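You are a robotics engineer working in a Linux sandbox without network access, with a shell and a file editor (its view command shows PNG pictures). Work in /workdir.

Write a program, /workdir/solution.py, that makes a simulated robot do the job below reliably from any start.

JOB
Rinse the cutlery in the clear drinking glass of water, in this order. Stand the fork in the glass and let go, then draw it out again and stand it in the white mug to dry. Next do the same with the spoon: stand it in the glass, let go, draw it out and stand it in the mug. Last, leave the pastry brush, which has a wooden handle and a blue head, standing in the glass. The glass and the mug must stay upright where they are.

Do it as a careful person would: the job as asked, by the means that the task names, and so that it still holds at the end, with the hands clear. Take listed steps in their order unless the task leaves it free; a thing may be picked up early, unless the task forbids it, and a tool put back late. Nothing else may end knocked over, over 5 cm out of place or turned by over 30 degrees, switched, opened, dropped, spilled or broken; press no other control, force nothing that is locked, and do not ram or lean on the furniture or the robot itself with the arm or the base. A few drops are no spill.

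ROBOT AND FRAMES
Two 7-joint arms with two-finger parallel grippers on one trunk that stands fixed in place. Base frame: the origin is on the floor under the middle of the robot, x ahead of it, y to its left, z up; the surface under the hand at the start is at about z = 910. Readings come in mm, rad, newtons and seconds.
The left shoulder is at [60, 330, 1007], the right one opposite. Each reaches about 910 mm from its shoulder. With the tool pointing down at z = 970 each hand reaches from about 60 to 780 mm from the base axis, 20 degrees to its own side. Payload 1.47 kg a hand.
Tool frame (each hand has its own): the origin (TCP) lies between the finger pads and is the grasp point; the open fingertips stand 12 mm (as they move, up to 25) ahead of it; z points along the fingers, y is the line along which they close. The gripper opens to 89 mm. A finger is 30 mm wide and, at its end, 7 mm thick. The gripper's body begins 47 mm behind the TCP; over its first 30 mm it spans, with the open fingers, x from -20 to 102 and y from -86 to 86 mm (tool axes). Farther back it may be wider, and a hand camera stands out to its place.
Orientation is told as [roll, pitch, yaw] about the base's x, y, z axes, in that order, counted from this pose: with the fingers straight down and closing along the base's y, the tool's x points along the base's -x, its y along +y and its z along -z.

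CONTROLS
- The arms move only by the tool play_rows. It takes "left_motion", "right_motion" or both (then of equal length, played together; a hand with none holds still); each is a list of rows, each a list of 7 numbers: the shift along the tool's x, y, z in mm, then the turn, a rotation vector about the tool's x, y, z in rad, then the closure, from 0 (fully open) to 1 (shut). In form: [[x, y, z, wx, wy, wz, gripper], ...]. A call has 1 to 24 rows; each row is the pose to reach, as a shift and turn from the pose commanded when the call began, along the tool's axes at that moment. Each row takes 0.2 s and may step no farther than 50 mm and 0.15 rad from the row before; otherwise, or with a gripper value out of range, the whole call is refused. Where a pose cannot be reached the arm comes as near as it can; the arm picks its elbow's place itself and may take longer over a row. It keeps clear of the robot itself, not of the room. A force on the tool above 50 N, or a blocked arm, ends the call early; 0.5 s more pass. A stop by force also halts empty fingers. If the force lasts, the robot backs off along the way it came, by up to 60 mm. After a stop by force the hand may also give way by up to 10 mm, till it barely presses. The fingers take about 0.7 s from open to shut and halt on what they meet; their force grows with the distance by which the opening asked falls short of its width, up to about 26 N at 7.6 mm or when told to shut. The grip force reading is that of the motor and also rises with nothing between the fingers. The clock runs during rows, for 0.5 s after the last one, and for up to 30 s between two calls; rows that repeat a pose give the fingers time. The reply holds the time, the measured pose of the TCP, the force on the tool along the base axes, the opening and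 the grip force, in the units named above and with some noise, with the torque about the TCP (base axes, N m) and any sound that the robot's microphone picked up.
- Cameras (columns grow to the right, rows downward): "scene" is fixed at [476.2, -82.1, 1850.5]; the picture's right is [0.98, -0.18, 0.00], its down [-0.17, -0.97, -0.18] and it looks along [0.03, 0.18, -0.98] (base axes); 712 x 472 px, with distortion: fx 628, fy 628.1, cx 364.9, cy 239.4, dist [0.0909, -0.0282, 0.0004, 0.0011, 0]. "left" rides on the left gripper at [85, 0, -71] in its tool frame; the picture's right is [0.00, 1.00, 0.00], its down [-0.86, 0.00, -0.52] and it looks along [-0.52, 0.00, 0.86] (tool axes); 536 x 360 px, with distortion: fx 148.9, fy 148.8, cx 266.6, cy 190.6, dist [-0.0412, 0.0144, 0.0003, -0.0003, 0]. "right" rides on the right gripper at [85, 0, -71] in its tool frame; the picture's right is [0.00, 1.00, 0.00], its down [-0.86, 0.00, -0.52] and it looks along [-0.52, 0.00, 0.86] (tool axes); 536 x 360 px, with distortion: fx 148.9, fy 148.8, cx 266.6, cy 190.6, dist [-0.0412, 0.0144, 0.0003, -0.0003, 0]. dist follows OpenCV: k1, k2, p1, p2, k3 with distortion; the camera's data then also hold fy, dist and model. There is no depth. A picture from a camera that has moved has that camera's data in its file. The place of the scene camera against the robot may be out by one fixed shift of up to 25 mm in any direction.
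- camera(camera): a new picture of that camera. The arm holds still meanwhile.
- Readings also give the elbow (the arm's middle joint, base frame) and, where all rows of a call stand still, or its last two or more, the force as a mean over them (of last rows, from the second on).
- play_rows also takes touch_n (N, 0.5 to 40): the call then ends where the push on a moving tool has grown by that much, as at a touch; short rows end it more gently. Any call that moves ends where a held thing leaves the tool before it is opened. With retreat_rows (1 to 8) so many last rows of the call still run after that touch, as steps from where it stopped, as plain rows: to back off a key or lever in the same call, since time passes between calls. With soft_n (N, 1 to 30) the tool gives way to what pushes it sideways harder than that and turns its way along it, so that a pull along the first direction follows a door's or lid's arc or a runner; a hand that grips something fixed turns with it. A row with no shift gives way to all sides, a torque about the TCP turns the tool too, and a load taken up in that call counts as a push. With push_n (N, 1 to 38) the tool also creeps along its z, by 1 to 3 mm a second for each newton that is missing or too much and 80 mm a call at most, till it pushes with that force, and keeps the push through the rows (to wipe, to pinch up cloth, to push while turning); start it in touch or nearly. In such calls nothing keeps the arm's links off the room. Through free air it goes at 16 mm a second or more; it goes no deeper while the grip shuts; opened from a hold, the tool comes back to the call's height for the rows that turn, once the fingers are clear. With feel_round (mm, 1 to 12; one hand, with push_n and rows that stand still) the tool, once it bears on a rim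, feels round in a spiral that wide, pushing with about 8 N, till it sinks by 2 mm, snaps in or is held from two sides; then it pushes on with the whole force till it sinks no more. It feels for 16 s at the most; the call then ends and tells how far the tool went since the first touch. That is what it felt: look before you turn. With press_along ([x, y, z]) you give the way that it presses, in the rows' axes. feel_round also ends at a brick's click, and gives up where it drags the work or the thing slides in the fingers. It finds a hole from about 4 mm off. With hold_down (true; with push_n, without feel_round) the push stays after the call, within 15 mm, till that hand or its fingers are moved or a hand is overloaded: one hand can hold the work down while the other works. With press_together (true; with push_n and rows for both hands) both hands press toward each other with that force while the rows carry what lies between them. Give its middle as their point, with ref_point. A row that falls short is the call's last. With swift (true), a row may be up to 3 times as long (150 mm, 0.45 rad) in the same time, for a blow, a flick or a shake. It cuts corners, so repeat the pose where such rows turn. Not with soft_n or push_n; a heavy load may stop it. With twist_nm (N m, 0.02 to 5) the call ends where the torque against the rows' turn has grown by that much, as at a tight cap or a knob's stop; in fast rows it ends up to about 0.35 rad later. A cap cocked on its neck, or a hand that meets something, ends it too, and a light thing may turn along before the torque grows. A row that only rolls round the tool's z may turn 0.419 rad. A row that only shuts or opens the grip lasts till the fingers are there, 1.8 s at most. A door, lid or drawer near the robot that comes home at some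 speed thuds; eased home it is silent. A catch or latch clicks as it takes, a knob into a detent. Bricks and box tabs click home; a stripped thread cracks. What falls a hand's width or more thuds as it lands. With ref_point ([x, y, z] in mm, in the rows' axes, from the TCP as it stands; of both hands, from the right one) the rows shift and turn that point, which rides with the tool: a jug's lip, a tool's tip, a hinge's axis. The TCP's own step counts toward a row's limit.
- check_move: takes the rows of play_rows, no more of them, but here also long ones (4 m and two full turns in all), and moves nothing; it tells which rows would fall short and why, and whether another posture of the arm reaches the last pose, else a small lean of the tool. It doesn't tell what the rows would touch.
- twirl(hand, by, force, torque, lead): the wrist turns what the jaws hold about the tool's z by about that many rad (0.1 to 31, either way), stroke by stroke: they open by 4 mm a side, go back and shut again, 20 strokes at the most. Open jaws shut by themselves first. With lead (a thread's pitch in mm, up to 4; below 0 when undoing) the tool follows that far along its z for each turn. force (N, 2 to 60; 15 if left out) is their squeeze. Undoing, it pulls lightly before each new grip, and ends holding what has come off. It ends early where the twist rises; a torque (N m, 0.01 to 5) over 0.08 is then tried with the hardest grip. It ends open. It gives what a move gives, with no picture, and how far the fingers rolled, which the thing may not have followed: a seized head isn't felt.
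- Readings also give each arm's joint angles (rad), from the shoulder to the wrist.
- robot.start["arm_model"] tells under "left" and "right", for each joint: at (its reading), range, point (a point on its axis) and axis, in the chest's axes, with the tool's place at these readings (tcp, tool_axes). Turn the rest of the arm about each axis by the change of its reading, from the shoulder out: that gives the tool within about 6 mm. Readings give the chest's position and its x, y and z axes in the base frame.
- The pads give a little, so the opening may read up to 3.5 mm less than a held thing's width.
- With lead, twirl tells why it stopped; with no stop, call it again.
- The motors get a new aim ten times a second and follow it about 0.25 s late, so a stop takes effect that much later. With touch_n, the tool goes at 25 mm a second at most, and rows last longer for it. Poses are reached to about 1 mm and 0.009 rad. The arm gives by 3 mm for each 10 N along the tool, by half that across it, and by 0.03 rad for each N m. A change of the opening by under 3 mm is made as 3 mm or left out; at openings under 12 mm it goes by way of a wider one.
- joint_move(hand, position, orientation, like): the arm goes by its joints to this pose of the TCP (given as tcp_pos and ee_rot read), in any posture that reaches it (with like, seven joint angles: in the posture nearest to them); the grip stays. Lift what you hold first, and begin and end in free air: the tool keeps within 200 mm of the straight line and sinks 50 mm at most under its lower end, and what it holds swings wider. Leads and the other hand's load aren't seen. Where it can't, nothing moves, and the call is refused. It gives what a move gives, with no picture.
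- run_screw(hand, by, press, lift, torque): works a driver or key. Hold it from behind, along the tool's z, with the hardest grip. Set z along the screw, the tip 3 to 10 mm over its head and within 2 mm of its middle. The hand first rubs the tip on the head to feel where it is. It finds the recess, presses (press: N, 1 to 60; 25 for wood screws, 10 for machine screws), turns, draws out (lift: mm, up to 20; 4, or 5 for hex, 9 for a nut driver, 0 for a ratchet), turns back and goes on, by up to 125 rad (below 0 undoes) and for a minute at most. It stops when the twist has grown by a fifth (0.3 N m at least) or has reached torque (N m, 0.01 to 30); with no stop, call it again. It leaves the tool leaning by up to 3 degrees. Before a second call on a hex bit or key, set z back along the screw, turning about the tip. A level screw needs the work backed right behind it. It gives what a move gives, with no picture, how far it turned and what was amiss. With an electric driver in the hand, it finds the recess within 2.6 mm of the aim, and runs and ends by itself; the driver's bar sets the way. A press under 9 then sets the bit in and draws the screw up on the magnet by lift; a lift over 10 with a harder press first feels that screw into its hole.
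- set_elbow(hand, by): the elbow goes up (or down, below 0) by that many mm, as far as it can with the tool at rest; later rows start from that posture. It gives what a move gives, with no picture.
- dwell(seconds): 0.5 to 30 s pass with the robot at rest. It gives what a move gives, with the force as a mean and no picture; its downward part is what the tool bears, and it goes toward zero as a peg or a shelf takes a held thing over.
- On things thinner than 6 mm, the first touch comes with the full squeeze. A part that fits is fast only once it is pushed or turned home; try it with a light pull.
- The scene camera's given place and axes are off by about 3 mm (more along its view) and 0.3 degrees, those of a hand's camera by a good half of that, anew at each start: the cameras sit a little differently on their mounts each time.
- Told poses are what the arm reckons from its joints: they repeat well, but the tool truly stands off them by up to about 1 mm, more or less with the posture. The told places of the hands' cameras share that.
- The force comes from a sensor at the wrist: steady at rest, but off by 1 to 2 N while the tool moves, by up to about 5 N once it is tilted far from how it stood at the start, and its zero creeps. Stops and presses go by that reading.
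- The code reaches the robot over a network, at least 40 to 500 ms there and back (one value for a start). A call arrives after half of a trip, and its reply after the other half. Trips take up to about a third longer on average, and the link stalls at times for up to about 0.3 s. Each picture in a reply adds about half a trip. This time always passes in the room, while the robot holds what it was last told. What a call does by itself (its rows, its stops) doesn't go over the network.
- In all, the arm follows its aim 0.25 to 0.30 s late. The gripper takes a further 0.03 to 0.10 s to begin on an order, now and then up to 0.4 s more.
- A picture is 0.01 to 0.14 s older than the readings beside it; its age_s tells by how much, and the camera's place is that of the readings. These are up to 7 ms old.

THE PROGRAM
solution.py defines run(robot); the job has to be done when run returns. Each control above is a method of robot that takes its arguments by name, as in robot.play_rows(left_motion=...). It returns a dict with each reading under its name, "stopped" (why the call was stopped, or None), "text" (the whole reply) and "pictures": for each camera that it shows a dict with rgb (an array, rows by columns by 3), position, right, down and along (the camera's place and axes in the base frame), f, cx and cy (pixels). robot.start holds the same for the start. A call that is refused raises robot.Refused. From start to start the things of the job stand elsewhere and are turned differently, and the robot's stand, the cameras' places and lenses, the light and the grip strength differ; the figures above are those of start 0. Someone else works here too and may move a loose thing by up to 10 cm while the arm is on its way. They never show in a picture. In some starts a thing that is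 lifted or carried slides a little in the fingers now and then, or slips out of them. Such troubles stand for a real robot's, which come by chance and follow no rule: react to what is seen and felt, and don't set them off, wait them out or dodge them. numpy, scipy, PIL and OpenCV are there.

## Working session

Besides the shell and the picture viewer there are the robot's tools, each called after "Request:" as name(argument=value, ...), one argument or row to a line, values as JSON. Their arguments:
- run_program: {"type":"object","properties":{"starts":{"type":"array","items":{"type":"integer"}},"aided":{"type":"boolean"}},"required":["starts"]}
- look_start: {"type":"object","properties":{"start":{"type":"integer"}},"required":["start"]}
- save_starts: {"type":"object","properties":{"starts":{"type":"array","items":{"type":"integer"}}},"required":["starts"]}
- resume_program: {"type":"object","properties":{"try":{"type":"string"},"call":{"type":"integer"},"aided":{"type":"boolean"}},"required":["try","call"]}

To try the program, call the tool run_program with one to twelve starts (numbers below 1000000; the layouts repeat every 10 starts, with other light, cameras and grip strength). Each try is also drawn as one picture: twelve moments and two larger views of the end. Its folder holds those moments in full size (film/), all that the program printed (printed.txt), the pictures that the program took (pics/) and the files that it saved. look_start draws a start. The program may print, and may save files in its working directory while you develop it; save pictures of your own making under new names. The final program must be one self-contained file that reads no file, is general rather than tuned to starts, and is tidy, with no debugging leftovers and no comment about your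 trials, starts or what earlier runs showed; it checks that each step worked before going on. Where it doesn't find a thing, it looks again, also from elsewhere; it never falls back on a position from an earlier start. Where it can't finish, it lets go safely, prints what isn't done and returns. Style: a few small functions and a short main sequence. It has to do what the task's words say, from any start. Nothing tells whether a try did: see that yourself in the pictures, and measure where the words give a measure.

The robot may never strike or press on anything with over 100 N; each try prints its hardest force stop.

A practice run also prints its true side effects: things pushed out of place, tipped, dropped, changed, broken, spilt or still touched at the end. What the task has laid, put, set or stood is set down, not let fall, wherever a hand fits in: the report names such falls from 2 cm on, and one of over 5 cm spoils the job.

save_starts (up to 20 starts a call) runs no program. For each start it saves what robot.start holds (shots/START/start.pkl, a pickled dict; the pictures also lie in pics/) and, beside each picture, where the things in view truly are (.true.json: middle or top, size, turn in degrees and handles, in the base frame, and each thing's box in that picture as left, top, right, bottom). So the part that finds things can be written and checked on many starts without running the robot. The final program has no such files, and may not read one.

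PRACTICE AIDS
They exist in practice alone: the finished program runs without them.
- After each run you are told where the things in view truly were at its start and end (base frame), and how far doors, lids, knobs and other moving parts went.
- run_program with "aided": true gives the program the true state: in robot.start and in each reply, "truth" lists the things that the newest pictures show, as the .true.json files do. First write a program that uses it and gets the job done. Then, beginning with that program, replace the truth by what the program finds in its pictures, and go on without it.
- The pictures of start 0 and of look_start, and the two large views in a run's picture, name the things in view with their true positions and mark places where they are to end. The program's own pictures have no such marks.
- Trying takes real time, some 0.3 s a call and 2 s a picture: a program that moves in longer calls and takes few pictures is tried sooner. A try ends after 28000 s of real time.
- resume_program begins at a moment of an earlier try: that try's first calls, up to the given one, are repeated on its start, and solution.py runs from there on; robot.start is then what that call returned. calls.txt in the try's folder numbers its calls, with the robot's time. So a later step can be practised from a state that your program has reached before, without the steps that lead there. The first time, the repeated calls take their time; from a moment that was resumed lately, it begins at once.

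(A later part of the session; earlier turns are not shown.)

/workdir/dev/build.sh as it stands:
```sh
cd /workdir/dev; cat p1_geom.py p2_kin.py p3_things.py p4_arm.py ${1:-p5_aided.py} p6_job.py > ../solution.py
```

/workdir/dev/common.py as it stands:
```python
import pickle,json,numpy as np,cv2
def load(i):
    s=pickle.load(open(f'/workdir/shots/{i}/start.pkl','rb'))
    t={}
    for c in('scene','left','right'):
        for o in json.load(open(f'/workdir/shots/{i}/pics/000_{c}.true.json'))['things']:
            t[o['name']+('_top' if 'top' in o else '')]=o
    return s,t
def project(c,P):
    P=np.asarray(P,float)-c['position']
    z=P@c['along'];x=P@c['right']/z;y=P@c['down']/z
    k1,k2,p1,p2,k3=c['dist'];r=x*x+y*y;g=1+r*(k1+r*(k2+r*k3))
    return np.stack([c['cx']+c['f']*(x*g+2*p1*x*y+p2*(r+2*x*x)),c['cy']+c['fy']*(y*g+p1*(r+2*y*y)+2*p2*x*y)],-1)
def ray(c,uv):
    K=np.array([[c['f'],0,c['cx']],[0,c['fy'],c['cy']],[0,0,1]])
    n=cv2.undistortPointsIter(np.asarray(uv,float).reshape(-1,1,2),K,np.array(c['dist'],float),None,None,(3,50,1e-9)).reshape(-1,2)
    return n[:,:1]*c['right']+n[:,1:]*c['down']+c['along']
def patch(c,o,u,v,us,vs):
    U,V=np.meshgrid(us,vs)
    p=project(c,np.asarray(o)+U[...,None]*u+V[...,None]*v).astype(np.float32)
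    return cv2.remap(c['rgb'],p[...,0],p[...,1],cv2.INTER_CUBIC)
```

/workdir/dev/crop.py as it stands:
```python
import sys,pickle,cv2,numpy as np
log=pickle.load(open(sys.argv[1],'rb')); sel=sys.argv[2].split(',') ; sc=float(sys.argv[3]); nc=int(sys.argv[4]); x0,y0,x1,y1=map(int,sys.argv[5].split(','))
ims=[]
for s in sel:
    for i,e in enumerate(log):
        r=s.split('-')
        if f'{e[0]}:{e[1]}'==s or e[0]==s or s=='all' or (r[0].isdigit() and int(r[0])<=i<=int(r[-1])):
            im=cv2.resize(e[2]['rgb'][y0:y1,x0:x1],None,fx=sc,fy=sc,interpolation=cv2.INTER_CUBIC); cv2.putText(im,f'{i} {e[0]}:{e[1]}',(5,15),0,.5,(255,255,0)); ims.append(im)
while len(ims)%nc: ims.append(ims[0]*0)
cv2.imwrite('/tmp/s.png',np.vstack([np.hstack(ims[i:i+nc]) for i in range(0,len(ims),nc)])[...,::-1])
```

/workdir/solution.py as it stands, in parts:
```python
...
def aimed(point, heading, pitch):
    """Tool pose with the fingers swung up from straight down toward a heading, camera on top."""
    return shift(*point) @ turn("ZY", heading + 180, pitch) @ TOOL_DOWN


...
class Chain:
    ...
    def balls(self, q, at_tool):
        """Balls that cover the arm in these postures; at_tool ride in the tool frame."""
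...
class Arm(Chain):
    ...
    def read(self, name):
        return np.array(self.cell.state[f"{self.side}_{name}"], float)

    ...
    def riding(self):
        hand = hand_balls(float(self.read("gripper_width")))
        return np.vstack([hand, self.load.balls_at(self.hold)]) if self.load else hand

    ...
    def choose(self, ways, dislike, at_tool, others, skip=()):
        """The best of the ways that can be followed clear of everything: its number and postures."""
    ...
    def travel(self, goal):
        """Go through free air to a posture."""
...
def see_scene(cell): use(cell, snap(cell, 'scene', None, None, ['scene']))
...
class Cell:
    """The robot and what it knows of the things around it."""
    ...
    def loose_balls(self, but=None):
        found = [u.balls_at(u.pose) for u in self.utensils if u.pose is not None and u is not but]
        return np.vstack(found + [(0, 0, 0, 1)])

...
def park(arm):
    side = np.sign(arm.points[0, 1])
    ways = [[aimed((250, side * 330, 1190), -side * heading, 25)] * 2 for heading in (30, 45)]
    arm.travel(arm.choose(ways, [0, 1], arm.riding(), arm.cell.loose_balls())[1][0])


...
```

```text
  [74 400s] standing pastry brush [653.0, 159.0, 1010.0] -30.0 55 off [0. 0. 0.] [-0.  0. -0.] g None m [578.0, -37.0, 917.0]
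right chose 0 of 2 cost 0.0 room 49 [-0.41 -1.12 -0.03  2.27  0.33  1.72 -0.85] [-0.41 -1.12 -0.03  2.27  0.33  1.72 -0.85]
right route 3 lack 0 room 29
left chose 0 of 2 cost 0.0 room 94 [-0.41 -1.12 -0.03  2.27  0.33  1.72 -0.85] [-0.41 -1.12 -0.03  2.27  0.33  1.72 -0.85]

start 25: the program ran to its end; ended at 399 s after 237 calls; force stops 0; side effects: brush is still touched; picture: runs/006_start25/film.png
truly, at the start (base frame, mm): fork middle [611.0, 218.0, 921.0], turned 26.0 degrees; tumbler top [759.0, -8.0, 922.0], turned 146.0 degrees; mug top [627.0, 40.0, 917.0], turned 92.0 degrees; spoon middle [413.0, 216.0, 920.0], turned -133.0 degrees; pastry brush middle [436.0, 4.0, 916.0], turned -1.0 degrees; dish cloth middle [475.0, -268.0, 914.0], its own corners [[355.0, -163.0, 916.0], [370.0, -388.0, 913.0], [596.0, -369.0, 913.0], [580.0, -155.0, 913.0]], 99% lying open; mug middle [626.0, 58.0, 957.0], turned 92.0 degrees; kettle switch middle [633.0, -254.0, 948.0], turned to 0.0 degrees (shut 0.0, open 14.0); kettle lid middle [743.0, -258.0, 1125.0], turned to -0.0 degrees (shut 0.0, open 82.0)
truly, at the end (base frame, mm): fork middle [599.0, 45.0, 1000.0], turned 6.0 degrees; mug top [627.0, 40.0, 917.0], turned 92.0 degrees; spoon middle [620.0, 65.0, 993.0], turned -69.0 degrees; pastry brush middle [441.0, 163.0, 1084.0], turned -61.0 degrees; mug middle [626.0, 58.0, 957.0], turned 92.0 degrees; dish cloth middle [475.0, -268.0, 914.0], its own corners [[355.0, -163.0, 916.0], [370.0, -388.0, 913.0], [596.0, -369.0, 913.0], [580.0, -155.0, 913.0]], 99% lying open
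truly, parts that move: kettle switch turns from 0 (shut) to 14 (open) degrees: 0 at the start, 0 to 0 on the way, 0 at the end; kettle lid turns from 0 (shut) to 82 (open) degrees: -0 at the start, -0 to -0 on the way, -0 at the end; top sink unit drawer slides from 0 (shut) to 475 (open) mm: 0 at the start, 0 to 0 on the way, 0 at the end; tap lever turns from 0 (shut) to 40 (open) degrees: 0 at the start, 0 to 0 on the way, 0 at the end; tap spout turns from 0 (shut) to 60 (open) degrees: 0 at the start, 0 to 0 on the way, 0 at the end; second sink unit drawer slides from 0 (shut) to 475 (open) mm: 0 at the start, 0 to 0 on the way, 0 at the end
 0.] g [759.0, -8.0, 922.0] m None
floor True 1.2 [-0.6  0.5  0.9]
  [53 309s] held spoon [623.0, 54.0, 1004.0] -68.0 69 off [-0.  0.  1.] [-2.  0.  1.] g [759.0, -8.0, 922.0] m None
  [55 317s] standing spoon [620.0, 65.0, 993.0] -69.0 55 off [ 2.  1. -3.] [-1. -4.  0.] g [759.0, -8.0, 922.0] m None
  [56 320s] standing spoon [620.0, 65.0, 993.0] -69.0 55 off [ 0.  0. -0.] [-0.  0. -0.] g [759.0, -8.0, 922.0] m None
right chose 0 of 2 cost 0.0 room 49 [-0.41 -1.12 -0.03  2.27  0.33  1.72 -0.85] [-0.41 -1.12 -0.03  2.27  0.33  1.72 -0.85]
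right route 3 lack 0 room 38
left chose 0 of 2 cost 0.0 room 94 [-0.41 -1.12 -0.03  2.27  0.33  1.72 -0.85] [-0.41 -1.12 -0.03  2.27  0.33  1.72 -0.85]
right chose 0 of 150 cost 0.0 room 44 [ 0.73  0.08  0.    1.69  0.    1.37 -2.4 ] [ 0.73  0.08  0.    1.72  0.    1.34 -2.4 ]
left chose 0 of 2 cost 0.0 room 94 [-0.41 -1.12 -0.03  2.27  0.33  1.72 -0.85] [-0.41 -1.12 -0.03  2.27  0.33  1.72 -0.85]
right route 3 lack 0 room 34
  [58 344s] lying pastry brush [436.0, 4.0, 916.0] -1.0 0 off [0. 0. 0.] [0. 0. 0.] g [759.0, -8.0, 922.0] m [627.0, 40.0, 917.0]
  [59 346s] lying pastry brush [436.0, 4.0, 916.0] -1.0 0 off [0. 0. 0.] [0. 0. 0.] g None m [627.0, 40.0, 917.0]
picked 21.1 [436.3   4.1 935.1] [436.   4. 935.]
  [60 354s] held pastry brush [436.0, 4.0, 916.0] -1.0 0 off [-0. -0.  0.] [ 0.  0. -0.] g None m None
  [61 357s] held pastry brush [435.0, 4.0, 1024.0] -1.0 0 off [-0. -0. -0.] [ 0.  0. -0.] g None m None
right chose 100 of 216 cost 0.0 room 31 [ 0.51 -0.05  0.03  2.07  0.76  0.78 -1.31] [ 0.47 -0.17 -0.02  2.05  0.7   0.95 -1.28]
right route 3 lack 0 room 29
  [63 369s] held pastry brush [489.0, 36.0, 1034.0] -100.0 40 off [ 0. -0. -0.] [ 0.  0. -0.] g [759.0, -8.0, 922.0] m None
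handed 17.6 [-1.   0.7  0. ] [ 0.5 -0.6 -1. ]
  [65 378s] held pastry brush [490.0, 36.0, 1034.0] -100.0 40 off [ 0.  0. -0.] [ 0.  0. -0.] g [759.0, -8.0, 922.0] m None
left chose 163 of 216 cost 3.1 room 27 [ 0.83  0.35 -0.17  1.35 -0.96  0.87  1.29] [ 1.04  0.23 -0.26  1.79 -1.4   0.86  1.84]
right chose 47 of 120 cost 12.3 room 17 [ 0.12 -0.24  0.01  1.96  0.71  0.8  -1.  ] [ 0.12 -0.24  0.01  1.96  0.71  0.8  -1.  ]
left route 19 lack 7 room 1
detour the left arm has no clear route
right chose 0 of 2 cost 0.0 room 49 [-0.41 -1.12 -0.03  2.27  0.33  1.72 -0.85] [-0.41 -1.12 -0.03  2.27  0.33  1.72 -0.85]
right route 3 lack 0 room 23
left route 3 lack 0 room 15
not done: joint_move was refused: it found no way there; nothing moved

start 26: the program ran to its end; ended at 232 s after 172 calls; force stops 0; side effects: spoon is still touched; picture: runs/006_start26/film.png
truly, at the start (base frame, mm): fork middle [500.0, 111.0, 921.0], turned -68.0 degrees; tumbler top [818.0, 139.0, 922.0], turned 16.0 degrees; mug top [713.0, -82.0, 917.0], turned -104.0 degrees; spoon middle [360.0, 169.0, 919.0], turned 81.0 degrees; pastry brush middle [432.0, -57.0, 916.0], turned 175.0 degrees; dish cloth middle [475.0, -318.0, 914.0], its own corners [[355.0, -213.0, 916.0], [370.0, -438.0, 913.0], [596.0, -419.0, 913.0], [580.0, -205.0, 913.0]], 99% lying open
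truly, at the end (base frame, mm): fork middle [687.0, -82.0, 997.0], turned 1.0 degrees; mug top [713.0, -82.0, 917.0], turned -105.0 degrees; spoon middle [701.0, -49.0, 1117.0], turned -70.0 degrees; pastry brush middle [432.0, -57.0, 916.0], turned 175.0 degrees; mug middle [709.0, -99.0, 957.0], turned -105.0 degrees; tumbler middle [818.0, 139.0, 956.0], turned 16.0 degrees; kettle lid middle [743.0, -308.0, 1125.0], turned to -0.0 degrees (shut 0.0, open 82.0); kettle base plug middle [931.0, -220.0, 1090.0], turned -90.0 degrees; kettle middle [728.0, -332.0, 1024.0], turned -120.0 degrees; kettle switch middle [633.0, -304.0, 948.0], turned to 0.0 degrees (shut 0.0, open 14.0); kettle base cord middle [889.0, -252.0, 950.0]; dish cloth middle [475.0, -318.0, 914.0], its own corners [[355.0, -213.0, 916.0], [370.0, -438.0, 913.0], [596.0, -419.0, 913.0], [580.0, -205.0, 913.0]], 99% lying open; kettle base middle [744.0, -305.0, 921.0], turned -120.0 degrees
truly, parts that move: kettle switch turns from 0 (shut) to 14 (open) degrees: 0 at the start, 0 to 0 on the way, 0 at the end; kettle lid turns from 0 (shut) to 82 (open) degrees: -0 at the start, -0 to -0 on the way, -0 at the end; top sink unit drawer slides from 0 (shut) to 475 (open) mm: 0 at the start, 0 to 0 on the way, 0 at the end; tap spout turns from 0 (shut) to 60 (open) degrees: 0 at the start, 0 to 0 on the way, 0 at the end; tap lever turns from 0 (shut) to 40 (open) degrees: 0 at the start, 0 to 0 on the way, 0 at the end
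[360.0, 169.0, 919.0] 81.0 0 off [0. 0. 0.] [ 0.  0. -0.] g [818.0, 139.0, 922.0] m [713.0, -82.0, 917.0]
  [31 150s] lying spoon [360.0, 169.0, 919.0] 81.0 0 off [0. 0. 0.] [ 0.  0. -0.] g [818.0, 139.0, 922.0] m [713.0, -82.0, 917.0]
picked 7.8 [360.5 174.7 934.9] [360.8 173.9 935. ]
  [32 156s] held spoon [360.0, 169.0, 919.0] 81.0 0 off [-0. -0.  0.] [ 0. -0. -0.] g [818.0, 139.0, 922.0] m [713.0, -82.0, 917.0]
  [33 158s] held spoon [360.0, 168.0, 1028.0] 81.0 1 off [-0.  0. -0.] [-1.  1. -0.] g [818.0, 139.0, 922.0] m [713.0, -82.0, 917.0]
right chose 98 of 216 cost 0.0 room 33 [0.38 0.1  0.06 1.85 0.76 1.12 1.52] [0.32 0.06 0.01 1.75 0.72 1.29 1.54]
right route 3 lack 0 room 40
  [35 168s] held spoon [491.0, 35.0, 1037.0] -80.0 40 off [-1.  0. -0.] [ 0.  0. -0.] g [818.0, 139.0, 922.0] m [713.0, -82.0, 917.0]
handed 12.1 [1.2 0.1 0.2] [ 0.1  0.5 -1.1]
  [37 175s] held spoon [492.0, 35.0, 1037.0] -80.0 40 off [-0.  0. -0.] [ 0.  0. -0.] g [818.0, 139.0, 922.0] m [713.0, -82.0, 917.0]
left chose 88 of 216 cost 0.5 room 34 [ 0.18  0.24  0.06  1.59  0.24  0.34 -0.3 ] [-0.97  0.31  1.33  2.23  0.29 -0.38 -0.56]
right chose 28 of 120 cost 6.6 room 26 [ 0.73  0.34 -0.21  1.89 -0.19 -0.17  0.25] [ 0.73  0.34 -0.21  1.89 -0.19 -0.17  0.25]
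left route 3 lack 0 room 16
right route 3 lack 0 room 26
  [39 190s] held spoon [790.0, 149.0, 1117.0] -20.0 69 off [-0.  0. -1.] [0. 0. 0.] g [818.0, 139.0, 922.0] m None
  [41 191s] held spoon [760.0, 161.0, 1096.0] -19.0 69 off [-1.  1. -1.] [-1. -0.  0.] g None m None
floor True 1.7 [0.8 0.7 1.4]
  [43 200s] held spoon [800.0, 145.0, 1009.0] -19.0 69 off [-0. -0. -1.] [-1.  0.  0.] g None m [713.0, -82.0, 917.0]
  [45 205s] standing spoon [788.0, 150.0, 994.0] -19.0 52 off [ 5. -0. -5.] [-1. -5.  1.] g None m [713.0, -82.0, 917.0]
regrip 12.1 [1.1 1.  1.1]
  [47 214s] held spoon [793.0, 148.0, 1120.0] -18.0 67 off [-0.  0.  2.] [-2. -2.  0.] g None m None
left chose 155 of 216 cost 1.8 room 30 [ 0.17  0.36  0.18  1.37  1.    0.89 -1.37] [ 0.02  0.29  0.24  1.72  1.3   0.86 -1.79]
right chose 1 of 120 cost 4.1 room 37 [ 0.33 -0.08  0.18  2.23 -1.64  0.44  1.92] [ 0.33 -0.08  0.18  2.23 -1.64  0.44  1.92]
detour the left arm's goal is not clear
right chose 0 of 2 cost 0.0 room 49 [-0.41 -1.12 -0.03  2.27  0.33  1.72 -0.85] [-0.41 -1.12 -0.03  2.27  0.33  1.72 -0.85]
right route 3 lack 0 room 27
left route 3 lack 0 room 21
right route 6 lack 1 room 29
not done: joint_move was refused: it found no way there; nothing moved

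start 27: the program ran to its end; ended at 334 s after 193 calls; force stops 0; side effects: none; picture: runs/006_start27/film.png
truly, at the start (base frame, mm): fork middle [489.0, 170.0, 921.0], turned -91.0 degrees; tumbler top [809.0, 189.0, 922.0], turned 136.0 degrees; mug top [771.0, -18.0, 917.0], turned 65.0 degrees; spoon middle [365.0, 106.0, 919.0], turned 74.0 degrees; pastry brush middle [523.0, -45.0, 916.0], turned 169.0 degrees; dish cloth middle [475.0, -268.0, 914.0], its own corners [[355.0, -163.0, 916.0], [370.0, -388.0, 913.0], [596.0, -369.0, 913.0], [580.0, -155.0, 913.0]], 99% lying open; kettle switch middle [633.0, -254.0, 948.0], turned to 0.0 degrees (shut 0.0, open 14.0); kettle lid middle [743.0, -258.0, 1125.0], turned to -0.0 degrees (shut 0.0, open 82.0); top sink unit drawer middle [574.0, -178.0, 787.0], slid to 0.0 (shut 0.0, open 475.0); kettle middle [728.0, -282.0, 1024.0], turned -120.0 degrees
truly, at the end (base frame, mm): fork middle [745.0, -22.0, 998.0], turned 11.0 degrees; mug top [772.0, -19.0, 917.0], turned 65.0 degrees; spoon middle [754.0, -4.0, 998.0], turned -41.0 degrees; pastry brush middle [523.0, -45.0, 916.0], turned 169.0 degrees; mug middle [779.0, -3.0, 957.0], turned 65.0 degrees; tumbler middle [836.0, 173.0, 956.0], turned 135.0 degrees; kettle lid middle [743.0, -258.0, 1125.0], turned to -0.0 degrees (shut 0.0, open 82.0); kettle base plug middle [931.0, -170.0, 1090.0], turned -90.0 degrees; kettle middle [728.0, -282.0, 1024.0], turned -120.0 degrees; kettle switch middle [633.0, -254.0, 948.0], turned to 0.0 degrees (shut 0.0, open 14.0); kettle base cord middle [889.0, -202.0, 950.0]; kettle base middle [744.0, -255.0, 921.0], turned -120.0 degrees; dish cloth middle [475.0, -268.0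, 914.0], its own corners [[355.0, -163.0, 916.0], [370.0, -388.0, 913.0], [596.0, -369.0, 913.0], [580.0, -155.0, 913.0]], 99% lying open
truly, parts that move: kettle switch turns from 0 (shut) to 14 (open) degrees: 0 at the start, 0 to 0 on the way, 0 at the end; kettle lid turns from 0 (shut) to 82 (open) degrees: -0 at the start, -0 to -0 on the way, -0 at the end; top sink unit drawer slides from 0 (shut) to 475 (open) mm: 0 at the start, 0 to 0 on the way, 0 at the end; second sink unit drawer slides from 0 (shut) to 475 (open) mm: 0 at the start, 0 to 0 on the way, 0 at the end; tap lever turns from 0 (shut) to 40 (open) degrees: 0 at the start, 0 to 0 on the way, 0 at the end; tap spout turns from 0 (shut) to 60 (open) degrees: 0 at the start, 0 to 0 on the way, 0 at the end
2.1 [-1.8  0.3  0.2] [ 2.2  0.  -0.6]
  [37 214s] held spoon [492.0, 35.0, 1037.0] -80.0 40 off [-0. -0. -0.] [-0.  0. -0.] g [809.0, 189.0, 922.0] m [771.0, -18.0, 917.0]
left chose 88 of 216 cost 0.5 room 39 [ 0.09  0.18  0.08  1.66  0.4   0.37 -0.49] [-1.17  0.72  1.74  2.14  1.05 -0.53 -1.6 ]
right chose 38 of 120 cost 5.4 room 26 [ 0.46  0.58  0.14  1.37  0.31  0.36 -0.49] [ 0.46  0.58  0.14  1.37  0.31  0.36 -0.49]
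left route 3 lack 0 room 18
right route 3 lack 0 room 26
  [39 237s] held spoon [782.0, 200.0, 1117.0] -20.0 69 off [ 0.  1. -0.] [-0.  0. -0.] g [809.0, 189.0, 922.0] m None
  [41 240s] held spoon [752.0, 210.0, 1096.0] -20.0 69 off [ 1. -0. -1.] [-0.  0. -0.] g None m None
floor True 2.7 [-0.2  0.   0.9]
  [43 250s] held spoon [791.0, 196.0, 1009.0] -20.0 69 off [ 1.  0. -1.] [ 0. -0.  0.] g None m [771.0, -18.0, 917.0]
  [45 257s] standing spoon [779.0, 201.0, 994.0] -20.0 52 off [ 6.  0. -4.] [ 0. -5. -0.] g None m None
regrip 12.1 [ 0.1  0.3 -0.2]
  [47 269s] held spoon [796.0, 194.0, 1129.0] -19.0 54 off [-2.  0. 19.] [ -0. -15.  -0.] g None m None
    SLID left
left chose 158 of 216 cost 9.2 room 5 [ 0.32  0.32  0.07  1.38  0.35  0.69 -0.51] [ 0.17  0.16  0.23  1.83  0.64  0.36 -0.83]
right chose 13 of 120 cost 5.1 room 36 [ 0.56  0.16 -0.2   1.94 -1.94  0.08  2.02] [ 0.56  0.16 -0.2   1.94 -1.94  0.08  2.02]
detour the left arm's goal is not clear
right chose 0 of 2 cost 0.0 room 49 [-0.41 -1.12 -0.03  2.27  0.33  1.72 -0.85] [-0.41 -1.12 -0.03  2.27  0.33  1.72 -0.85]
right route 3 lack 0 room 25
left route 3 lack 0 room 5
right route 3 lack 0 room 37
  [49 302s] held spoon [743.0, 6.0, 1116.0] -41.0 63 off [-0.  1. -0.] [ 1.  0. -0.] g [836.0, 173.0, 922.0] m None
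  [51 305s] held spoon [716.0, 27.0, 1101.0] -41.0 63 off [-0. -0.  0.] [ 1.  0. -0.] g [836.0, 173.0, 922.0] m None
floor True 1.0 [0.  0.6 0.9]
  [53 315s] held spoon [757.0, -6.0, 1001.0] -40.0 61 off [-1. -0.  3.] [-0. -2. -0.] g [836.0, 173.0, 922.0] m None
  [55 323s] standing spoon [754.0, -4.0, 998.0] -41.0 57 off [-0.  0.  2.] [ 1. -2. -0.] g [836.0, 173.0, 922.0] m None
  [56 326s] standing spoon [754.0, -4.0, 998.0] -41.0 57 off [0. 0. 0.] [-0.  0.  0.] g [836.0, 173.0, 922.0] m None
right chose 0 of 2 cost 0.0 room 49 [-0.41 -1.12 -0.03  2.27  0.33  1.72 -0.85] [-0.41 -1.12 -0.03  2.27  0.33  1.72 -0.85]
right route 5 lack 1 room 29
not done: stopped (right hand): the arm was blocked (forearm on something outside); the commanded pose is now the measured one

start 28: the program ran to its end; ended at 100 s after 76 calls; force stops 0; side effects: drawer fork is still touched; picture: runs/006_start28/film.png
truly, at the start (base frame, mm): fork middle [629.0, 144.0, 921.0], turned -177.0 degrees; tumbler top [821.0, 144.0, 922.0], turned 133.0 degrees; mug top [755.0, -57.0, 917.0], turned 174.0 degrees; spoon middle [467.0, 23.0, 919.0], turned -160.0 degrees; pastry brush middle [518.0, -99.0, 916.0], turned -157.0 degrees; dish cloth middle [525.0, -318.0, 914.0], its own corners [[405.0, -213.0, 916.0], [420.0, -438.0, 913.0], [646.0, -419.0, 913.0], [630.0, -205.0, 913.0]], 99% lying open
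truly, at the end (base frame, mm): fork middle [722.0, -57.0, 1122.0], turned 0.0 degrees; spoon middle [467.0, 23.0, 919.0], turned -160.0 degrees; pastry brush middle [518.0, -99.0, 916.0], turned -157.0 degrees; mug middle [737.0, -55.0, 957.0], turned 174.0 degrees; tumbler middle [821.0, 144.0, 956.0], turned 133.0 degrees; kettle lid middle [793.0, -308.0, 1125.0], turned to -0.0 degrees (shut 0.0, open 82.0); kettle base plug middle [981.0, -220.0, 1090.0], turned -90.0 degrees; kettle switch middle [683.0, -304.0, 948.0], turned to 0.0 degrees (shut 0.0, open 14.0); kettle middle [778.0, -332.0, 1024.0], turned -120.0 degrees; kettle base middle [794.0, -305.0, 921.0], turned -120.0 degrees; top sink unit drawer middle [624.0, -228.0, 787.0], slid to 0.0 (shut 0.0, open 475.0); kettle base cord middle [939.0, -252.0, 950.0]; dish cloth middle [525.0, -318.0, 914.0], its own corners [[405.0, -213.0, 916.0], [420.0, -438.0, 913.0], [646.0, -419.0, 913.0], [630.0, -205.0, 913.0]], 99% lying open; tap lever middle [928.0, 442.0, 982.0], turned to 0.0 degrees (shut 0.0, open 40.0)
truly, parts that move: kettle switch turns from 0 (shut) to 14 (open) degrees: 0 at the start, 0 to 0 on the way, 0 at the end; kettle lid turns from 0 (shut) to 82 (open) degrees: -0 at the start, -0 to -0 on the way, -0 at the end; top sink unit drawer slides from 0 (shut) to 475 (open) mm: 0 at the start, 0 to 0 on the way, 0 at the end; tap lever turns from 0 (shut) to 40 (open) degrees: 0 at the start, 0 to 0 on the way, 0 at the end; tap spout turns from 0 (shut) to 60 (open) degrees: 0 at the start, 0 to 0 on the way, 0 at the end; second sink unit drawer slides from 0 (shut) to 475 (open) mm: 0 at the start, 0 to 0 on the way, 0 at the end
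.73  0.73 -0.02  0.88 -0.1   1.17  0.66]
left chose 0 of 2 cost 0.0 room 94 [-0.41 -1.12 -0.03  2.27  0.33  1.72 -0.85] [-0.41 -1.12 -0.03  2.27  0.33  1.72 -0.85]
right route 3 lack 0 room 32
  [2 20s] lying fork [629.0, 144.0, 921.0] -177.0 0 off [0. 0. 0.] [0. 0. 0.] g [821.0, 144.0, 922.0] m [755.0, -57.0, 917.0]
  [3 22s] lying fork [629.0, 144.0, 921.0] -177.0 0 off [0. 0. 0.] [0. 0. 0.] g [821.0, 144.0, 922.0] m [755.0, -57.0, 917.0]
picked 7.6 [628.1 142.  941. ] [628.4 141.6 941. ]
  [4 28s] held fork [629.0, 145.0, 921.0] -175.0 1 off [-0.  1. -0.] [-1.  1. -1.] g [821.0, 144.0, 922.0] m None
  [5 30s] held fork [630.0, 145.0, 1031.0] -175.0 1 off [-1.  1. -0.] [-1.  0. -1.] g [821.0, 144.0, 922.0] m [755.0, -57.0, 917.0]
right chose 101 of 216 cost 0.1 room 28 [ 0.37  0.03 -0.05  2.19  1.56  1.14 -2.09] [ 0.28 -0.06 -0.14  2.24  1.44  1.28 -2.06]
right route 3 lack 0 room 31
  [7 44s] held fork [490.0, 31.0, 1037.0] -100.0 55 off [-1.  1.  0.] [ 0.  0. -0.] g [821.0, 144.0, 922.0] m [755.0, -57.0, 917.0]
handed 11.2 [ 1.3 -1.2  0.5] [-0.2 -0.2  0.1]
  [9 52s] held fork [489.0, 31.0, 1036.0] -100.0 55 off [-1. -0. -0.] [ 0.  0. -0.] g [821.0, 144.0, 922.0] m [755.0, -57.0, 917.0]
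left chose 88 of 216 cost 0.5 room 35 [ 0.17  0.21  0.06  1.62  0.27  0.35 -0.33] [-1.04  0.28  1.42  2.16  0.55 -0.26 -0.77]
right chose 25 of 120 cost 6.1 room 30 [ 0.69  0.53 -0.09  1.7   0.33 -0.17 -0.25] [ 0.69  0.53 -0.09  1.7   0.33 -0.17 -0.25]
left route 3 lack 0 room 19
right route 3 lack 0 room 28
  [11 65s] held fork [788.0, 156.0, 1120.0] -20.0 69 off [-1. -0. -1.] [-0. -0. -0.] g [821.0, 144.0, 922.0] m [755.0, -57.0, 917.0]
  [13 67s] held fork [758.0, 167.0, 1099.0] -20.0 69 off [-1.  0. -0.] [-0. -0. -0.] g [821.0, 144.0, 922.0] m None
floor True -0.6 [ 0.4 -1.2  0. ]
  [15 75s] held fork [801.0, 151.0, 1010.0] -20.0 69 off [-1. -0. -0.] [-0.  0. -0.] g None m [755.0, -57.0, 917.0]
  [17 80s] standing fork [792.0, 155.0, 1000.0] -20.0 58 off [ 2.  0. -1.] [ 0. -2. -0.] g None m None
regrip 11.2 [ 0.3 -1.5 -0.9]
  [19 89s] held fork [789.0, 155.0, 1121.0] -20.0 68 off [0. 1. 0.] [-0. -0. -0.] g None m None
left chose 90 of 216 cost 1.7 room 26 [ 0.79  0.4  -0.15  1.27 -0.73  0.78  1.02] [ 1.03  0.24 -0.34  1.75 -1.23  0.6   1.62]
right chose 47 of 120 cost 10.8 room 20 [-0.02 -0.26  0.01  1.96  0.77  0.91 -1.11] [-0.02 -0.26  0.01  1.96  0.77  0.91 -1.11]
left route 8 lack 3 room 19
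right route 19 lack 15 room 6
not done: the right arm has no clear route

start 29: the program ran to its end; ended at 353 s after 254 calls; force stops 0; side effects: none; picture: runs/006_start29/film.png
truly, at the start (base frame, mm): fork middle [491.0, 150.0, 921.0], turned 98.0 degrees; tumbler top [635.0, 173.0, 922.0], turned 131.0 degrees; mug top [800.0, -76.0, 917.0], turned 89.0 degrees; spoon middle [407.0, 167.0, 919.0], turned 99.0 degrees; pastry brush middle [515.0, -31.0, 916.0], turned 147.0 degrees; dish cloth middle [475.0, -268.0, 914.0], its own corners [[355.0, -163.0, 916.0], [370.0, -388.0, 913.0], [596.0, -369.0, 913.0], [580.0, -155.0, 913.0]], 99% lying open; kettle switch middle [633.0, -254.0, 948.0], turned to 0.0 degrees (shut 0.0, open 14.0); tumbler middle [635.0, 173.0, 956.0], turned 131.0 degrees; kettle lid middle [743.0, -258.0, 1125.0], turned to -0.0 degrees (shut 0.0, open 82.0); kettle middle [728.0, -282.0, 1024.0], turned -120.0 degrees; top sink unit drawer middle [574.0, -178.0, 787.0], slid to 0.0 (shut 0.0, open 475.0)
truly, at the end (base frame, mm): fork middle [774.0, -69.0, 999.0], turned -7.0 degrees; mug top [801.0, -77.0, 917.0], turned 89.0 degrees; spoon middle [790.0, -51.0, 994.0], turned -65.0 degrees; pastry brush middle [607.0, 189.0, 1010.0], turned -30.0 degrees; dish cloth middle [475.0, -268.0, 914.0], its own corners [[355.0, -163.0, 916.0], [370.0, -388.0, 913.0], [596.0, -369.0, 913.0], [580.0, -155.0, 913.0]], 99% lying open
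truly, parts that move: kettle switch turns from 0 (shut) to 14 (open) degrees: 0 at the start, 0 to 0 on the way, 0 at the end; kettle lid turns from 0 (shut) to 82 (open) degrees: -0 at the start, -0 to -0 on the way, -0 at the end; top sink unit drawer slides from 0 (shut) to 475 (open) mm: 0 at the start, 0 to 0 on the way, 0 at the end; second sink unit drawer slides from 0 (shut) to 475 (open) mm: 0 at the start, 0 to 0 on the way, 0 at the end; tap spout turns from 0 (shut) to 60 (open) degrees: 0 at the start, 0 to 0 on the way, 0 at the end; tap lever turns from 0 (shut) to 40 (open) degrees: 0 at the start, 0 to 0 on the way, 0 at the end
    1.53 -0.    1.38  1.16]
left chose 0 of 2 cost 0.0 room 94 [-0.41 -1.12 -0.03  2.27  0.33  1.72 -0.85] [-0.41 -1.12 -0.03  2.27  0.33  1.72 -0.85]
right route 3 lack 0 room 31
  [58 279s] lying pastry brush [515.0, -31.0, 916.0] 147.0 0 off [ 0. -0.  0.] [ 0.  0. -0.] g [635.0, 173.0, 922.0] m None
  [59 282s] lying pastry brush [515.0, -31.0, 916.0] 147.0 0 off [ 0. -0.  0.] [ 0.  0. -0.] g [635.0, 173.0, 922.0] m None
picked 21.1 [515.2 -31.2 935.2] [515. -31. 935.]
  [60 288s] held pastry brush [515.0, -31.0, 916.0] 147.0 0 off [-0. -0.  1.] [-0. -0. -0.] g [635.0, 173.0, 922.0] m None
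  [61 291s] held pastry brush [515.0, -31.0, 1024.0] 147.0 0 off [0. 0. 1.] [-0. -0. -0.] g [635.0, 173.0, 922.0] m None
right chose 98 of 216 cost 0.0 room 41 [ 0.39  0.1   0.06  1.85  0.76  1.11 -1.61] [ 0.33  0.05  0.01  1.75  0.72  1.28 -1.59]
right route 3 lack 0 room 41
  [63 306s] held pastry brush [492.0, 34.0, 1033.0] -80.0 40 off [3. 1. 0.] [-0.  0. -0.] g [635.0, 173.0, 922.0] m [801.0, -77.0, 917.0]
handed 17.6 [-0.4 -0.1 -0.1] [-0.7 -0.4  1.2]
  [65 312s] held pastry brush [492.0, 34.0, 1033.0] -80.0 40 off [ 3.  0. -0.] [-0.  0. -0.] g [635.0, 173.0, 922.0] m [801.0, -77.0, 917.0]
left chose 15 of 216 cost 1.0 room 40 [ 0.18 -0.29 -0.01  2.01  0.46  0.63 -0.61] [ 0.73 -0.71 -0.42  2.61  1.63  0.01 -1.92]
right chose 49 of 120 cost 3.5 room 73 [ 0.57  0.12  0.06  2.01  1.66  0.37 -1.88] [ 0.57  0.12  0.06  2.01  1.66  0.37 -1.88]
left route 3 lack 0 room 16
  [67 327s] held pastry brush [616.0, 184.0, 1130.0] -30.0 75 off [ 2. -0.  0.] [0. 0. 0.] g [635.0, 173.0, 922.0] m [801.0, -77.0, 917.0]
  [69 329s] held pastry brush [587.0, 200.0, 1112.0] -30.0 75 off [ 3. -0.  1.] [0. 0. 0.] g [635.0, 173.0, 922.0] m [801.0, -77.0, 917.0]
floor True 3.3 [ 0.8 -0.1  0.7]
  [71 336s] held pastry brush [627.0, 178.0, 1023.0] -30.0 75 off [ 2. -0.  0.] [-0. -0. -0.] g [635.0, 173.0, 922.0] m [801.0, -77.0, 917.0]
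  [73 343s] standing pastry brush [607.0, 189.0, 1010.0] -30.0 56 off [ 3. -0.  1.] [-0.  1. -0.] g [638.0, 171.0, 922.0] m [801.0, -77.0, 917.0]
  [74 345s] standing pastry brush [607.0, 189.0, 1010.0] -30.0 56 off [0. 0. 0.] [-0.  0.  0.] g [638.0, 171.0, 922.0] m [801.0, -77.0, 917.0]
right chose 0 of 2 cost 0.0 room 49 [-0.41 -1.12 -0.03  2.27  0.33  1.72 -0.85] [-0.41 -1.12 -0.03  2.27  0.33  1.72 -0.85]
right route 3 lack 0 room 30
left chose 0 of 2 cost 0.0 room 94 [-0.41 -1.12 -0.03  2.27  0.33  1.72 -0.85] [-0.41 -1.12 -0.03  2.27  0.33  1.72 -0.85]
```

```bash
cd /workdir/runs; for d in 006_start2?; do echo "== $d"; grep -B1 -E "SLID|MOVED" $d/printed.txt | grep -v "^--" | cut -c1-125; done; cd ../dev; python - <<'EOF'
import pickle,numpy as np
from common import *
M={}; exec(open('../solution.py').read(),M)
for n in (22,27):
    log=pickle.load(open(f'../runs/006_start{n}/log.pkl','rb')); s=load(n%10)[0]
    st=log[-3][3]['state']; print(st['text'][-420:])
    C=M['Chain'](s['arm_model']['right'],s['chest position'])
    B=C.balls(np.array(st['right_joint angles']),M['hand_balls'](40)); print((B[:,1]-B[:,3])[:11].round(), B[np.argmin(B[:,1]-B[:,3])].round(), (B[:,2]+B[:,3])[:11].round())
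EOF
```

```text
== 006_start20
  [53 270s] held spoon [813.0, 26.0, 1002.0] -50.0 66 off [-0. -0.  4.] [-0. -3.  0.] g [635.0, 186.0, 922.0] m None
    SLID left
== 006_start21
  [39 229s] held spoon [536.0, 141.0, 1122.0] -40.0 79 off [-3.  0. -7.] [-0.  4.  0.] g [558.0, 123.0, 922.0] m [579.0, -134
    SLID left
== 006_start22
  [3 21s] lying fork [487.0, 109.0, 921.0] 55.0 0 off [-77. -21.   0.] [ 0.  0. -0.] g [672.0, 132.0, 922.0] m [619.0, -39.0,
MOVED fork
== 006_start23
  [61 274s] held pastry brush [399.0, -72.0, 1018.0] 28.0 18 off [-1. -0. -2.] [ 0. 17. -2.] g [862.0, 98.0, 922.0] m [590.0,
    SLID right
  [63 284s] held pastry brush [440.0, 37.0, 1034.0] -80.0 28 off [ 1. -1. -0.] [  0. -12.  -0.] g [862.0, 98.0, 922.0] m [590
    SLID right
  [69 307s] held pastry brush [795.0, 121.0, 1100.0] -20.0 59 off [-0. -1. -0.] [ 0. -4.  0.] g None m None
    SLID left
== 006_start24
== 006_start25
  [32 195s] held spoon [413.0, 217.0, 920.0] -134.0 9 off [ 1. -1.  1.] [-0. -9. -1.] g None m None
    SLID right
  [35 216s] held spoon [489.0, 34.0, 1037.0] -102.0 53 off [-2. -0.  0.] [ 1. 13. -1.] g [759.0, -8.0, 922.0] m None
    SLID right
  [47 283s] held spoon [728.0, 17.0, 1105.0] -41.0 72 off [  7.  -0. -14.] [ 1.  3. -1.] g None m None
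    SLID left
== 006_start26
== 006_start27
  [47 269s] held spoon [796.0, 194.0, 1129.0] -19.0 54 off [-2.  0. 19.] [ -0. -15.  -0.] g None m None
    SLID left
== 006_start28
== 006_start29
  [33 162s] held spoon [408.0, 165.0, 1018.0] 99.0 23 off [-6. -0. -9.] [-0. 23. -0.] g [635.0, 173.0, 922.0] m None
    SLID right
  [35 177s] held spoon [490.0, 43.0, 1045.0] -79.0 59 off [-15.   0.  -3.] [-1.  4.  1.] g [635.0, 173.0, 922.0] m [801.0, -7
    SLID right
  [39 195s] held spoon [613.0, 185.0, 1122.0] -30.0 78 off [-3.  0. -4.] [-0.  3.  0.] g [635.0, 173.0, 922.0] m [801.0, -77.
    SLID left
  [43 204s] held spoon [620.0, 182.0, 1014.0] -28.0 78 off [-3. -0. -6.] [-2.  3.  0.] g [635.0, 173.0, 922.0] m [801.0, -77.
    SLID left
  [47 220s] held spoon [617.0, 183.0, 1122.0] -30.0 72 off [-2. -0. -4.] [-0. -0.  1.] g [635.0, 173.0, 922.0] m [801.0, -77.
    SLID left
 -0.663, 0.202, 2.529, 0.981, -0.374, -1.108]
right_elbow: [-72.0, -378.0, 1269.9]
the right forearm leant on something, up to 52 N
chest position: [-0.0, 0.1, 1007.0]
chest axes: [[1.0, 0.0, 0.0001], [0.0, 1.0, 0.0], [-0.0001, 0.0, 1.0]]
hardest press of base, trunk or arm so far: 45 N
stops so far: 1
stopped (right hand): the arm was blocked (forearm on something outside); the commanded pose is now the measured one
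[-410. -429. -492. -519. -456. -389. -449. -344. -329. -286. -243.] [ -19. -457. 1281.   62.] [1087. 1176. 1251. 1343. 1336. 1387. 1388. 1341. 1267. 1249. 1297.]
th: 40.2
right_grip_force: 0.1
right_joint angles: [0.565, -0.602, 0.26, 2.232, -1.422, 1.21, 0.845]
right_elbow: [-52.0, -384.9, 1277.1]
the right forearm leant on something, up to 33 N
chest position: [-0.1, -0.0, 1007.0]
chest axes: [[1.0, 0.0, 0.0], [0.0, 1.0, 0.0], [0.0, 0.0, 1.0]]
stops so far: 1
stopped (right hand): the arm was blocked (forearm on something outside); the commanded pose is now the measured one
[-410. -435. -497. -514. -461. -390. -440. -316. -243. -187. -191.] [  14. -452. 1291.   62.] [1087. 1181. 1261. 1353. 1345. 1414. 1416. 1415. 1455. 1448. 1384.]
```

```bash
cd /workdir/runs; grep -E "^  \[|picked|handed|regrip|floor|SLID" 006_start29/printed.txt | cut -c1-100 | sed 's/ g \[.*//; s/ g None.*//' | head -48; cd ../dev; python crop.py ../runs/006_start27/log.pkl 42-47 2 3 136,20,396,270
```

```text
  [2 20s] lying fork [491.0, 150.0, 921.0] 98.0 0 off [0. 0. 0.] [0. 0. 0.]
  [3 21s] lying fork [491.0, 150.0, 921.0] 98.0 0 off [0. 0. 0.] [0. 0. 0.]
picked 7.9 [492.  145.2 934.9] [491.7 145.  935. ]
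  [4 28s] held fork [491.0, 150.0, 921.0] 98.0 0 off [-0.  0.  0.] [-0. -0.  0.]
  [5 30s] held fork [491.0, 150.0, 1030.0] 98.0 0 off [ 0. -1. -0.] [-0. -0.  0.]
  [7 41s] held fork [491.0, 33.0, 1038.0] -80.0 40 off [-0. -0. -1.] [0. 0. 0.]
handed 11.2 [ 0.  -0.2 -0.4] [-0.8  0.   1.7]
  [9 48s] held fork [491.0, 33.0, 1038.0] -80.0 40 off [ 0.  0. -0.] [0. 0. 0.]
  [11 64s] held fork [610.0, 186.0, 1125.0] -29.0 75 off [-2. -1. -2.] [-1. -0.  0.]
  [13 67s] held fork [581.0, 204.0, 1108.0] -29.0 75 off [-2. -0. -2.] [-1. -0.  0.]
floor True -0.8 [ 0.1 -0.3  0.8]
  [15 76s] held fork [620.0, 182.0, 1014.0] -29.0 75 off [-2. -0. -3.] [-1.  0.  0.]
  [17 82s] standing fork [608.0, 188.0, 1000.0] -31.0 58 off [ 2.  0. -1.] [ 1. -2. -0.]
regrip 11.2 [ 0.2  0.3 -0.2]
  [19 92s] held fork [613.0, 186.0, 1123.0] -29.0 74 off [ 1. -0.  1.] [-1. -1.  0.]
  [21 110s] held fork [767.0, -76.0, 1124.0] 0.0 68 off [-1. -1.  2.] [ 0. -1. -0.]
  [23 112s] held fork [734.0, -77.0, 1103.0] 0.0 68 off [-1. -1.  1.] [ 0. -1. -0.]
floor True -1.1 [0.3 0.4 1. ]
  [25 122s] held fork [783.0, -77.0, 1004.0] 1.0 68 off [-0. -1.  1.] [-1. -1.  0.]
  [27 127s] standing fork [774.0, -77.0, 998.0] 0.0 61 off [ 0. -1. -0.] [ 0. -1.  0.]
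  [28 129s] standing fork [774.0, -77.0, 998.0] 0.0 61 off [-0.  0. -0.] [ 0. -0.  0.]
  [30 151s] lying spoon [407.0, 167.0, 919.0] 99.0 0 off [0. 0. 0.] [0. 0. 0.]
  [31 153s] lying spoon [407.0, 167.0, 919.0] 99.0 0 off [0. 0. 0.] [0. 0. 0.]
picked 7.6 [405.7 171.8 935.1] [406.2 171.9 935. ]
  [32 159s] held spoon [407.0, 167.0, 919.0] 99.0 0 off [-0. -0.  0.] [ 0. -0. -0.]
  [33 162s] held spoon [408.0, 165.0, 1018.0] 99.0 23 off [-6. -0. -9.] [-0. 23. -0.]
    SLID right
  [35 177s] held spoon [490.0, 43.0, 1045.0] -79.0 59 off [-15.   0.  -3.] [-1.  4.  1.]
    SLID right
handed 12.0 [ 0.2  0.2 -0.3] [-0.7  0.1  1.3]
  [37 184s] held spoon [490.0, 43.0, 1045.0] -79.0 60 off [0. 0. 0.] [-0.  1. -0.]
  [39 195s] held spoon [613.0, 185.0, 1122.0] -30.0 78 off [-3.  0. -4.] [-0.  3.  0.]
    SLID left
  [41 196s] held spoon [584.0, 201.0, 1105.0] -30.0 78 off [ 0. -1.  0.] [-0.  0. -0.]
floor True 2.0 [ 0.6 -0.1  0.4]
  [43 204s] held spoon [620.0, 182.0, 1014.0] -28.0 78 off [-3. -0. -6.] [-2.  3.  0.]
    SLID left
  [45 211s] standing spoon [607.0, 188.0, 994.0] -29.0 52 off [ 8. -0.  1.] [ 1. -8.  0.]
regrip 12.0 [0.  0.2 0.7]
  [47 220s] held spoon [617.0, 183.0, 1122.0] -30.0 72 off [-2. -0. -4.] [-0. -0.  1.]
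    SLID left
  [49 235s] held spoon [783.0, -44.0, 1116.0] -60.0 63 off [0. 0. 0.] [ 0.  0. -0.]
  [51 236s] held spoon [768.0, -19.0, 1092.0] -61.0 63 off [-0.  1.  1.] [ 1. -0. -0.]
floor True 0.3 [0.1 0.  0.9]
  [53 245s] held spoon [792.0, -61.0, 999.0] -61.0 62 off [0. 0. 2.] [ 1. -1. -0.]
  [55 251s] standing spoon [789.0, -55.0, 996.0] -62.0 56 off [ 0.  1. -0.] [ 2. -3. -1.]
  [56 253s] standing spoon [790.0, -53.0, 995.0] -64.0 55 off [ 0.  2. -2.] [ 2. -1. -1.]
  [58 279s] lying pastry brush [515.0, -31.0, 916.0] 147.0 0 off [ 0. -0.  0.] [ 0.  0. -0.]
```

View /tmp/s.png

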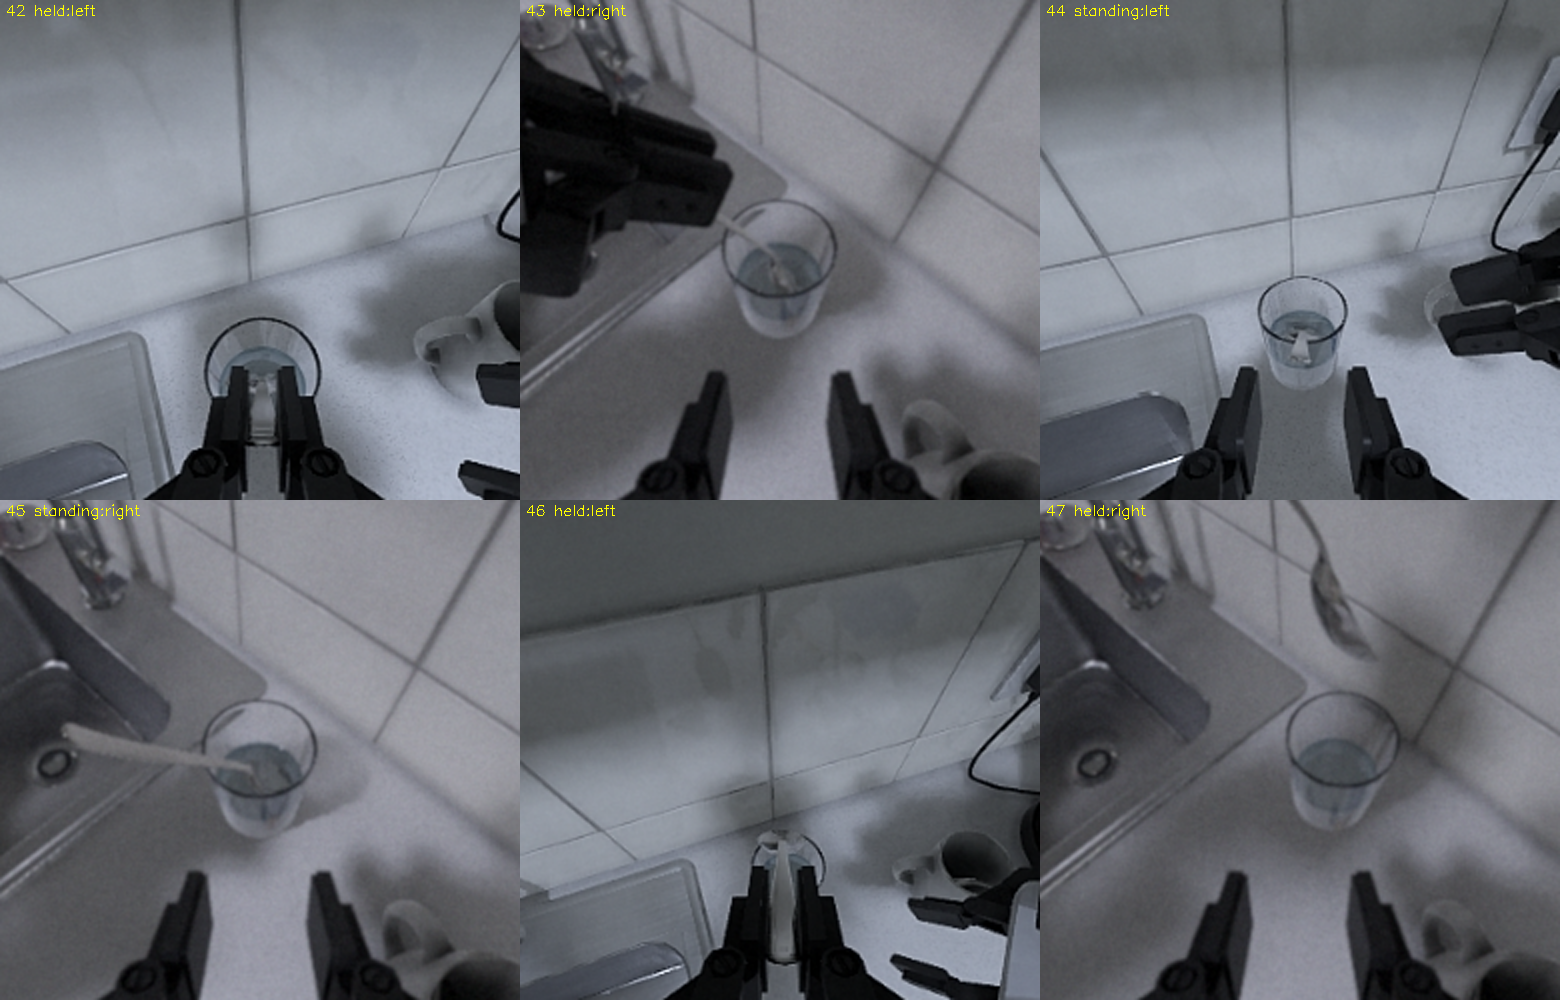

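```bash
cd /workdir/dev; python - <<'EOF'
from common import *
for i in range(20):
    c=load(i)[0]['pictures']['scene']; print(i,np.round(c['position']),np.round(c['along'],2),round(c['f']),c['rgb'].shape[:2], end=' | ' if i%2==0 else '\n')
EOF
cat > p7_test.py <<'EOF'


def run(robot):
    cell = Cell(robot); rec = []
    see_scene(cell)
    orig = Arm.call
    def call(self, control, **a):
        q0 = self.q; t0 = self.cell.state['clock']; err = ''
        try: return orig(self, control, **a)
        except Trouble as t: err = str(t); raise
        finally:
            if control == 'joint_move': rec.append((self.side, q0, np.array(a['like']), self.q, self.cell.state['clock'] - t0, err, self.cell.state['text']))
    Arm.call = call
    global debug
    debug = lambda *a: None
    park(cell.left); park(cell.right)
    R = cell.random
    for k in range(24):
        arm = cell.right
        goal = aimed((R.uniform(380, 560), R.uniform(-200, 100), R.uniform(1130, 1200)), R.uniform(0, 90), R.uniform(30, 75))
        try:
            arm.travel(arm.choose([[goal] * 2], [0], arm.riding(), cell.loose_balls())[1][0])
            if k % 2: park(arm)
        except Trouble as t:
            print(k, t)
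            if 'blocked' in str(t): break
    pickle.dump(rec, open('rec.pkl', 'wb'))
EOF
sh build.sh; cat p7_test.py >> ../solution.py
```

```text
0 [ 476.  -82. 1850.] [ 0.03  0.18 -0.98] 628 (472, 712) | 1 [ 378. -186. 1808.] [ 0.01  0.23 -0.97] 628 (472, 712)
2 [ 251.  171. 1806.] [ 0.23 -0.2  -0.95] 549 (472, 712) | 3 [  29.  380. 2267.] [ 0.29 -0.25 -0.92] 628 (472, 712)
4 [ 281.  130. 1871.] [ 0.06 -0.11 -0.99] 581 (472, 712) | 5 [ 191.  -55. 1836.] [ 0.32  0.18 -0.93] 517 (472, 712)
6 [ 351.   -8. 1898.] [ 0.04  0.07 -1.  ] 628 (472, 712) | 7 [ 307.   61. 1891.] [ 0.14  0.02 -0.99] 461 (472, 712)
8 [ 256.  -73. 2209.] [ 0.21  0.05 -0.98] 628 (472, 712) | 9 [ 355.   63. 1913.] [ 0.1  -0.02 -1.  ] 464 (472, 712)
10 [ 478.  111. 1852.] [ 0.01 -0.1  -1.  ] 628 (472, 712) | 11 [ 471.   14. 1814.] [-0.09 -0.08 -0.99] 502 (472, 712)
12 [ 459.  364. 1774.] [ 0.   -0.37 -0.93] 628 (472, 712) | 13 [ 338.  291. 1887.] [ 0.08 -0.26 -0.96] 570 (472, 712)
14 [ 209.   82. 1860.] [ 0.18 -0.06 -0.98] 405 (472, 712) | 15 [ 444.  415. 1832.] [ 0.01 -0.37 -0.93] 628 (472, 712)
16 [ 310.  126. 1892.] [ 0.14 -0.11 -0.98] 409 (472, 712) | 17 [ 230.    5. 1867.] [ 0.25  0.06 -0.97] 491 (472, 712)
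18 [ 474.  155. 1879.] [ 0.01 -0.18 -0.98] 628 (472, 712) | 19 [ 226.   40. 1881.] [ 0.24  0.01 -0.97] 527 (472, 712)
```

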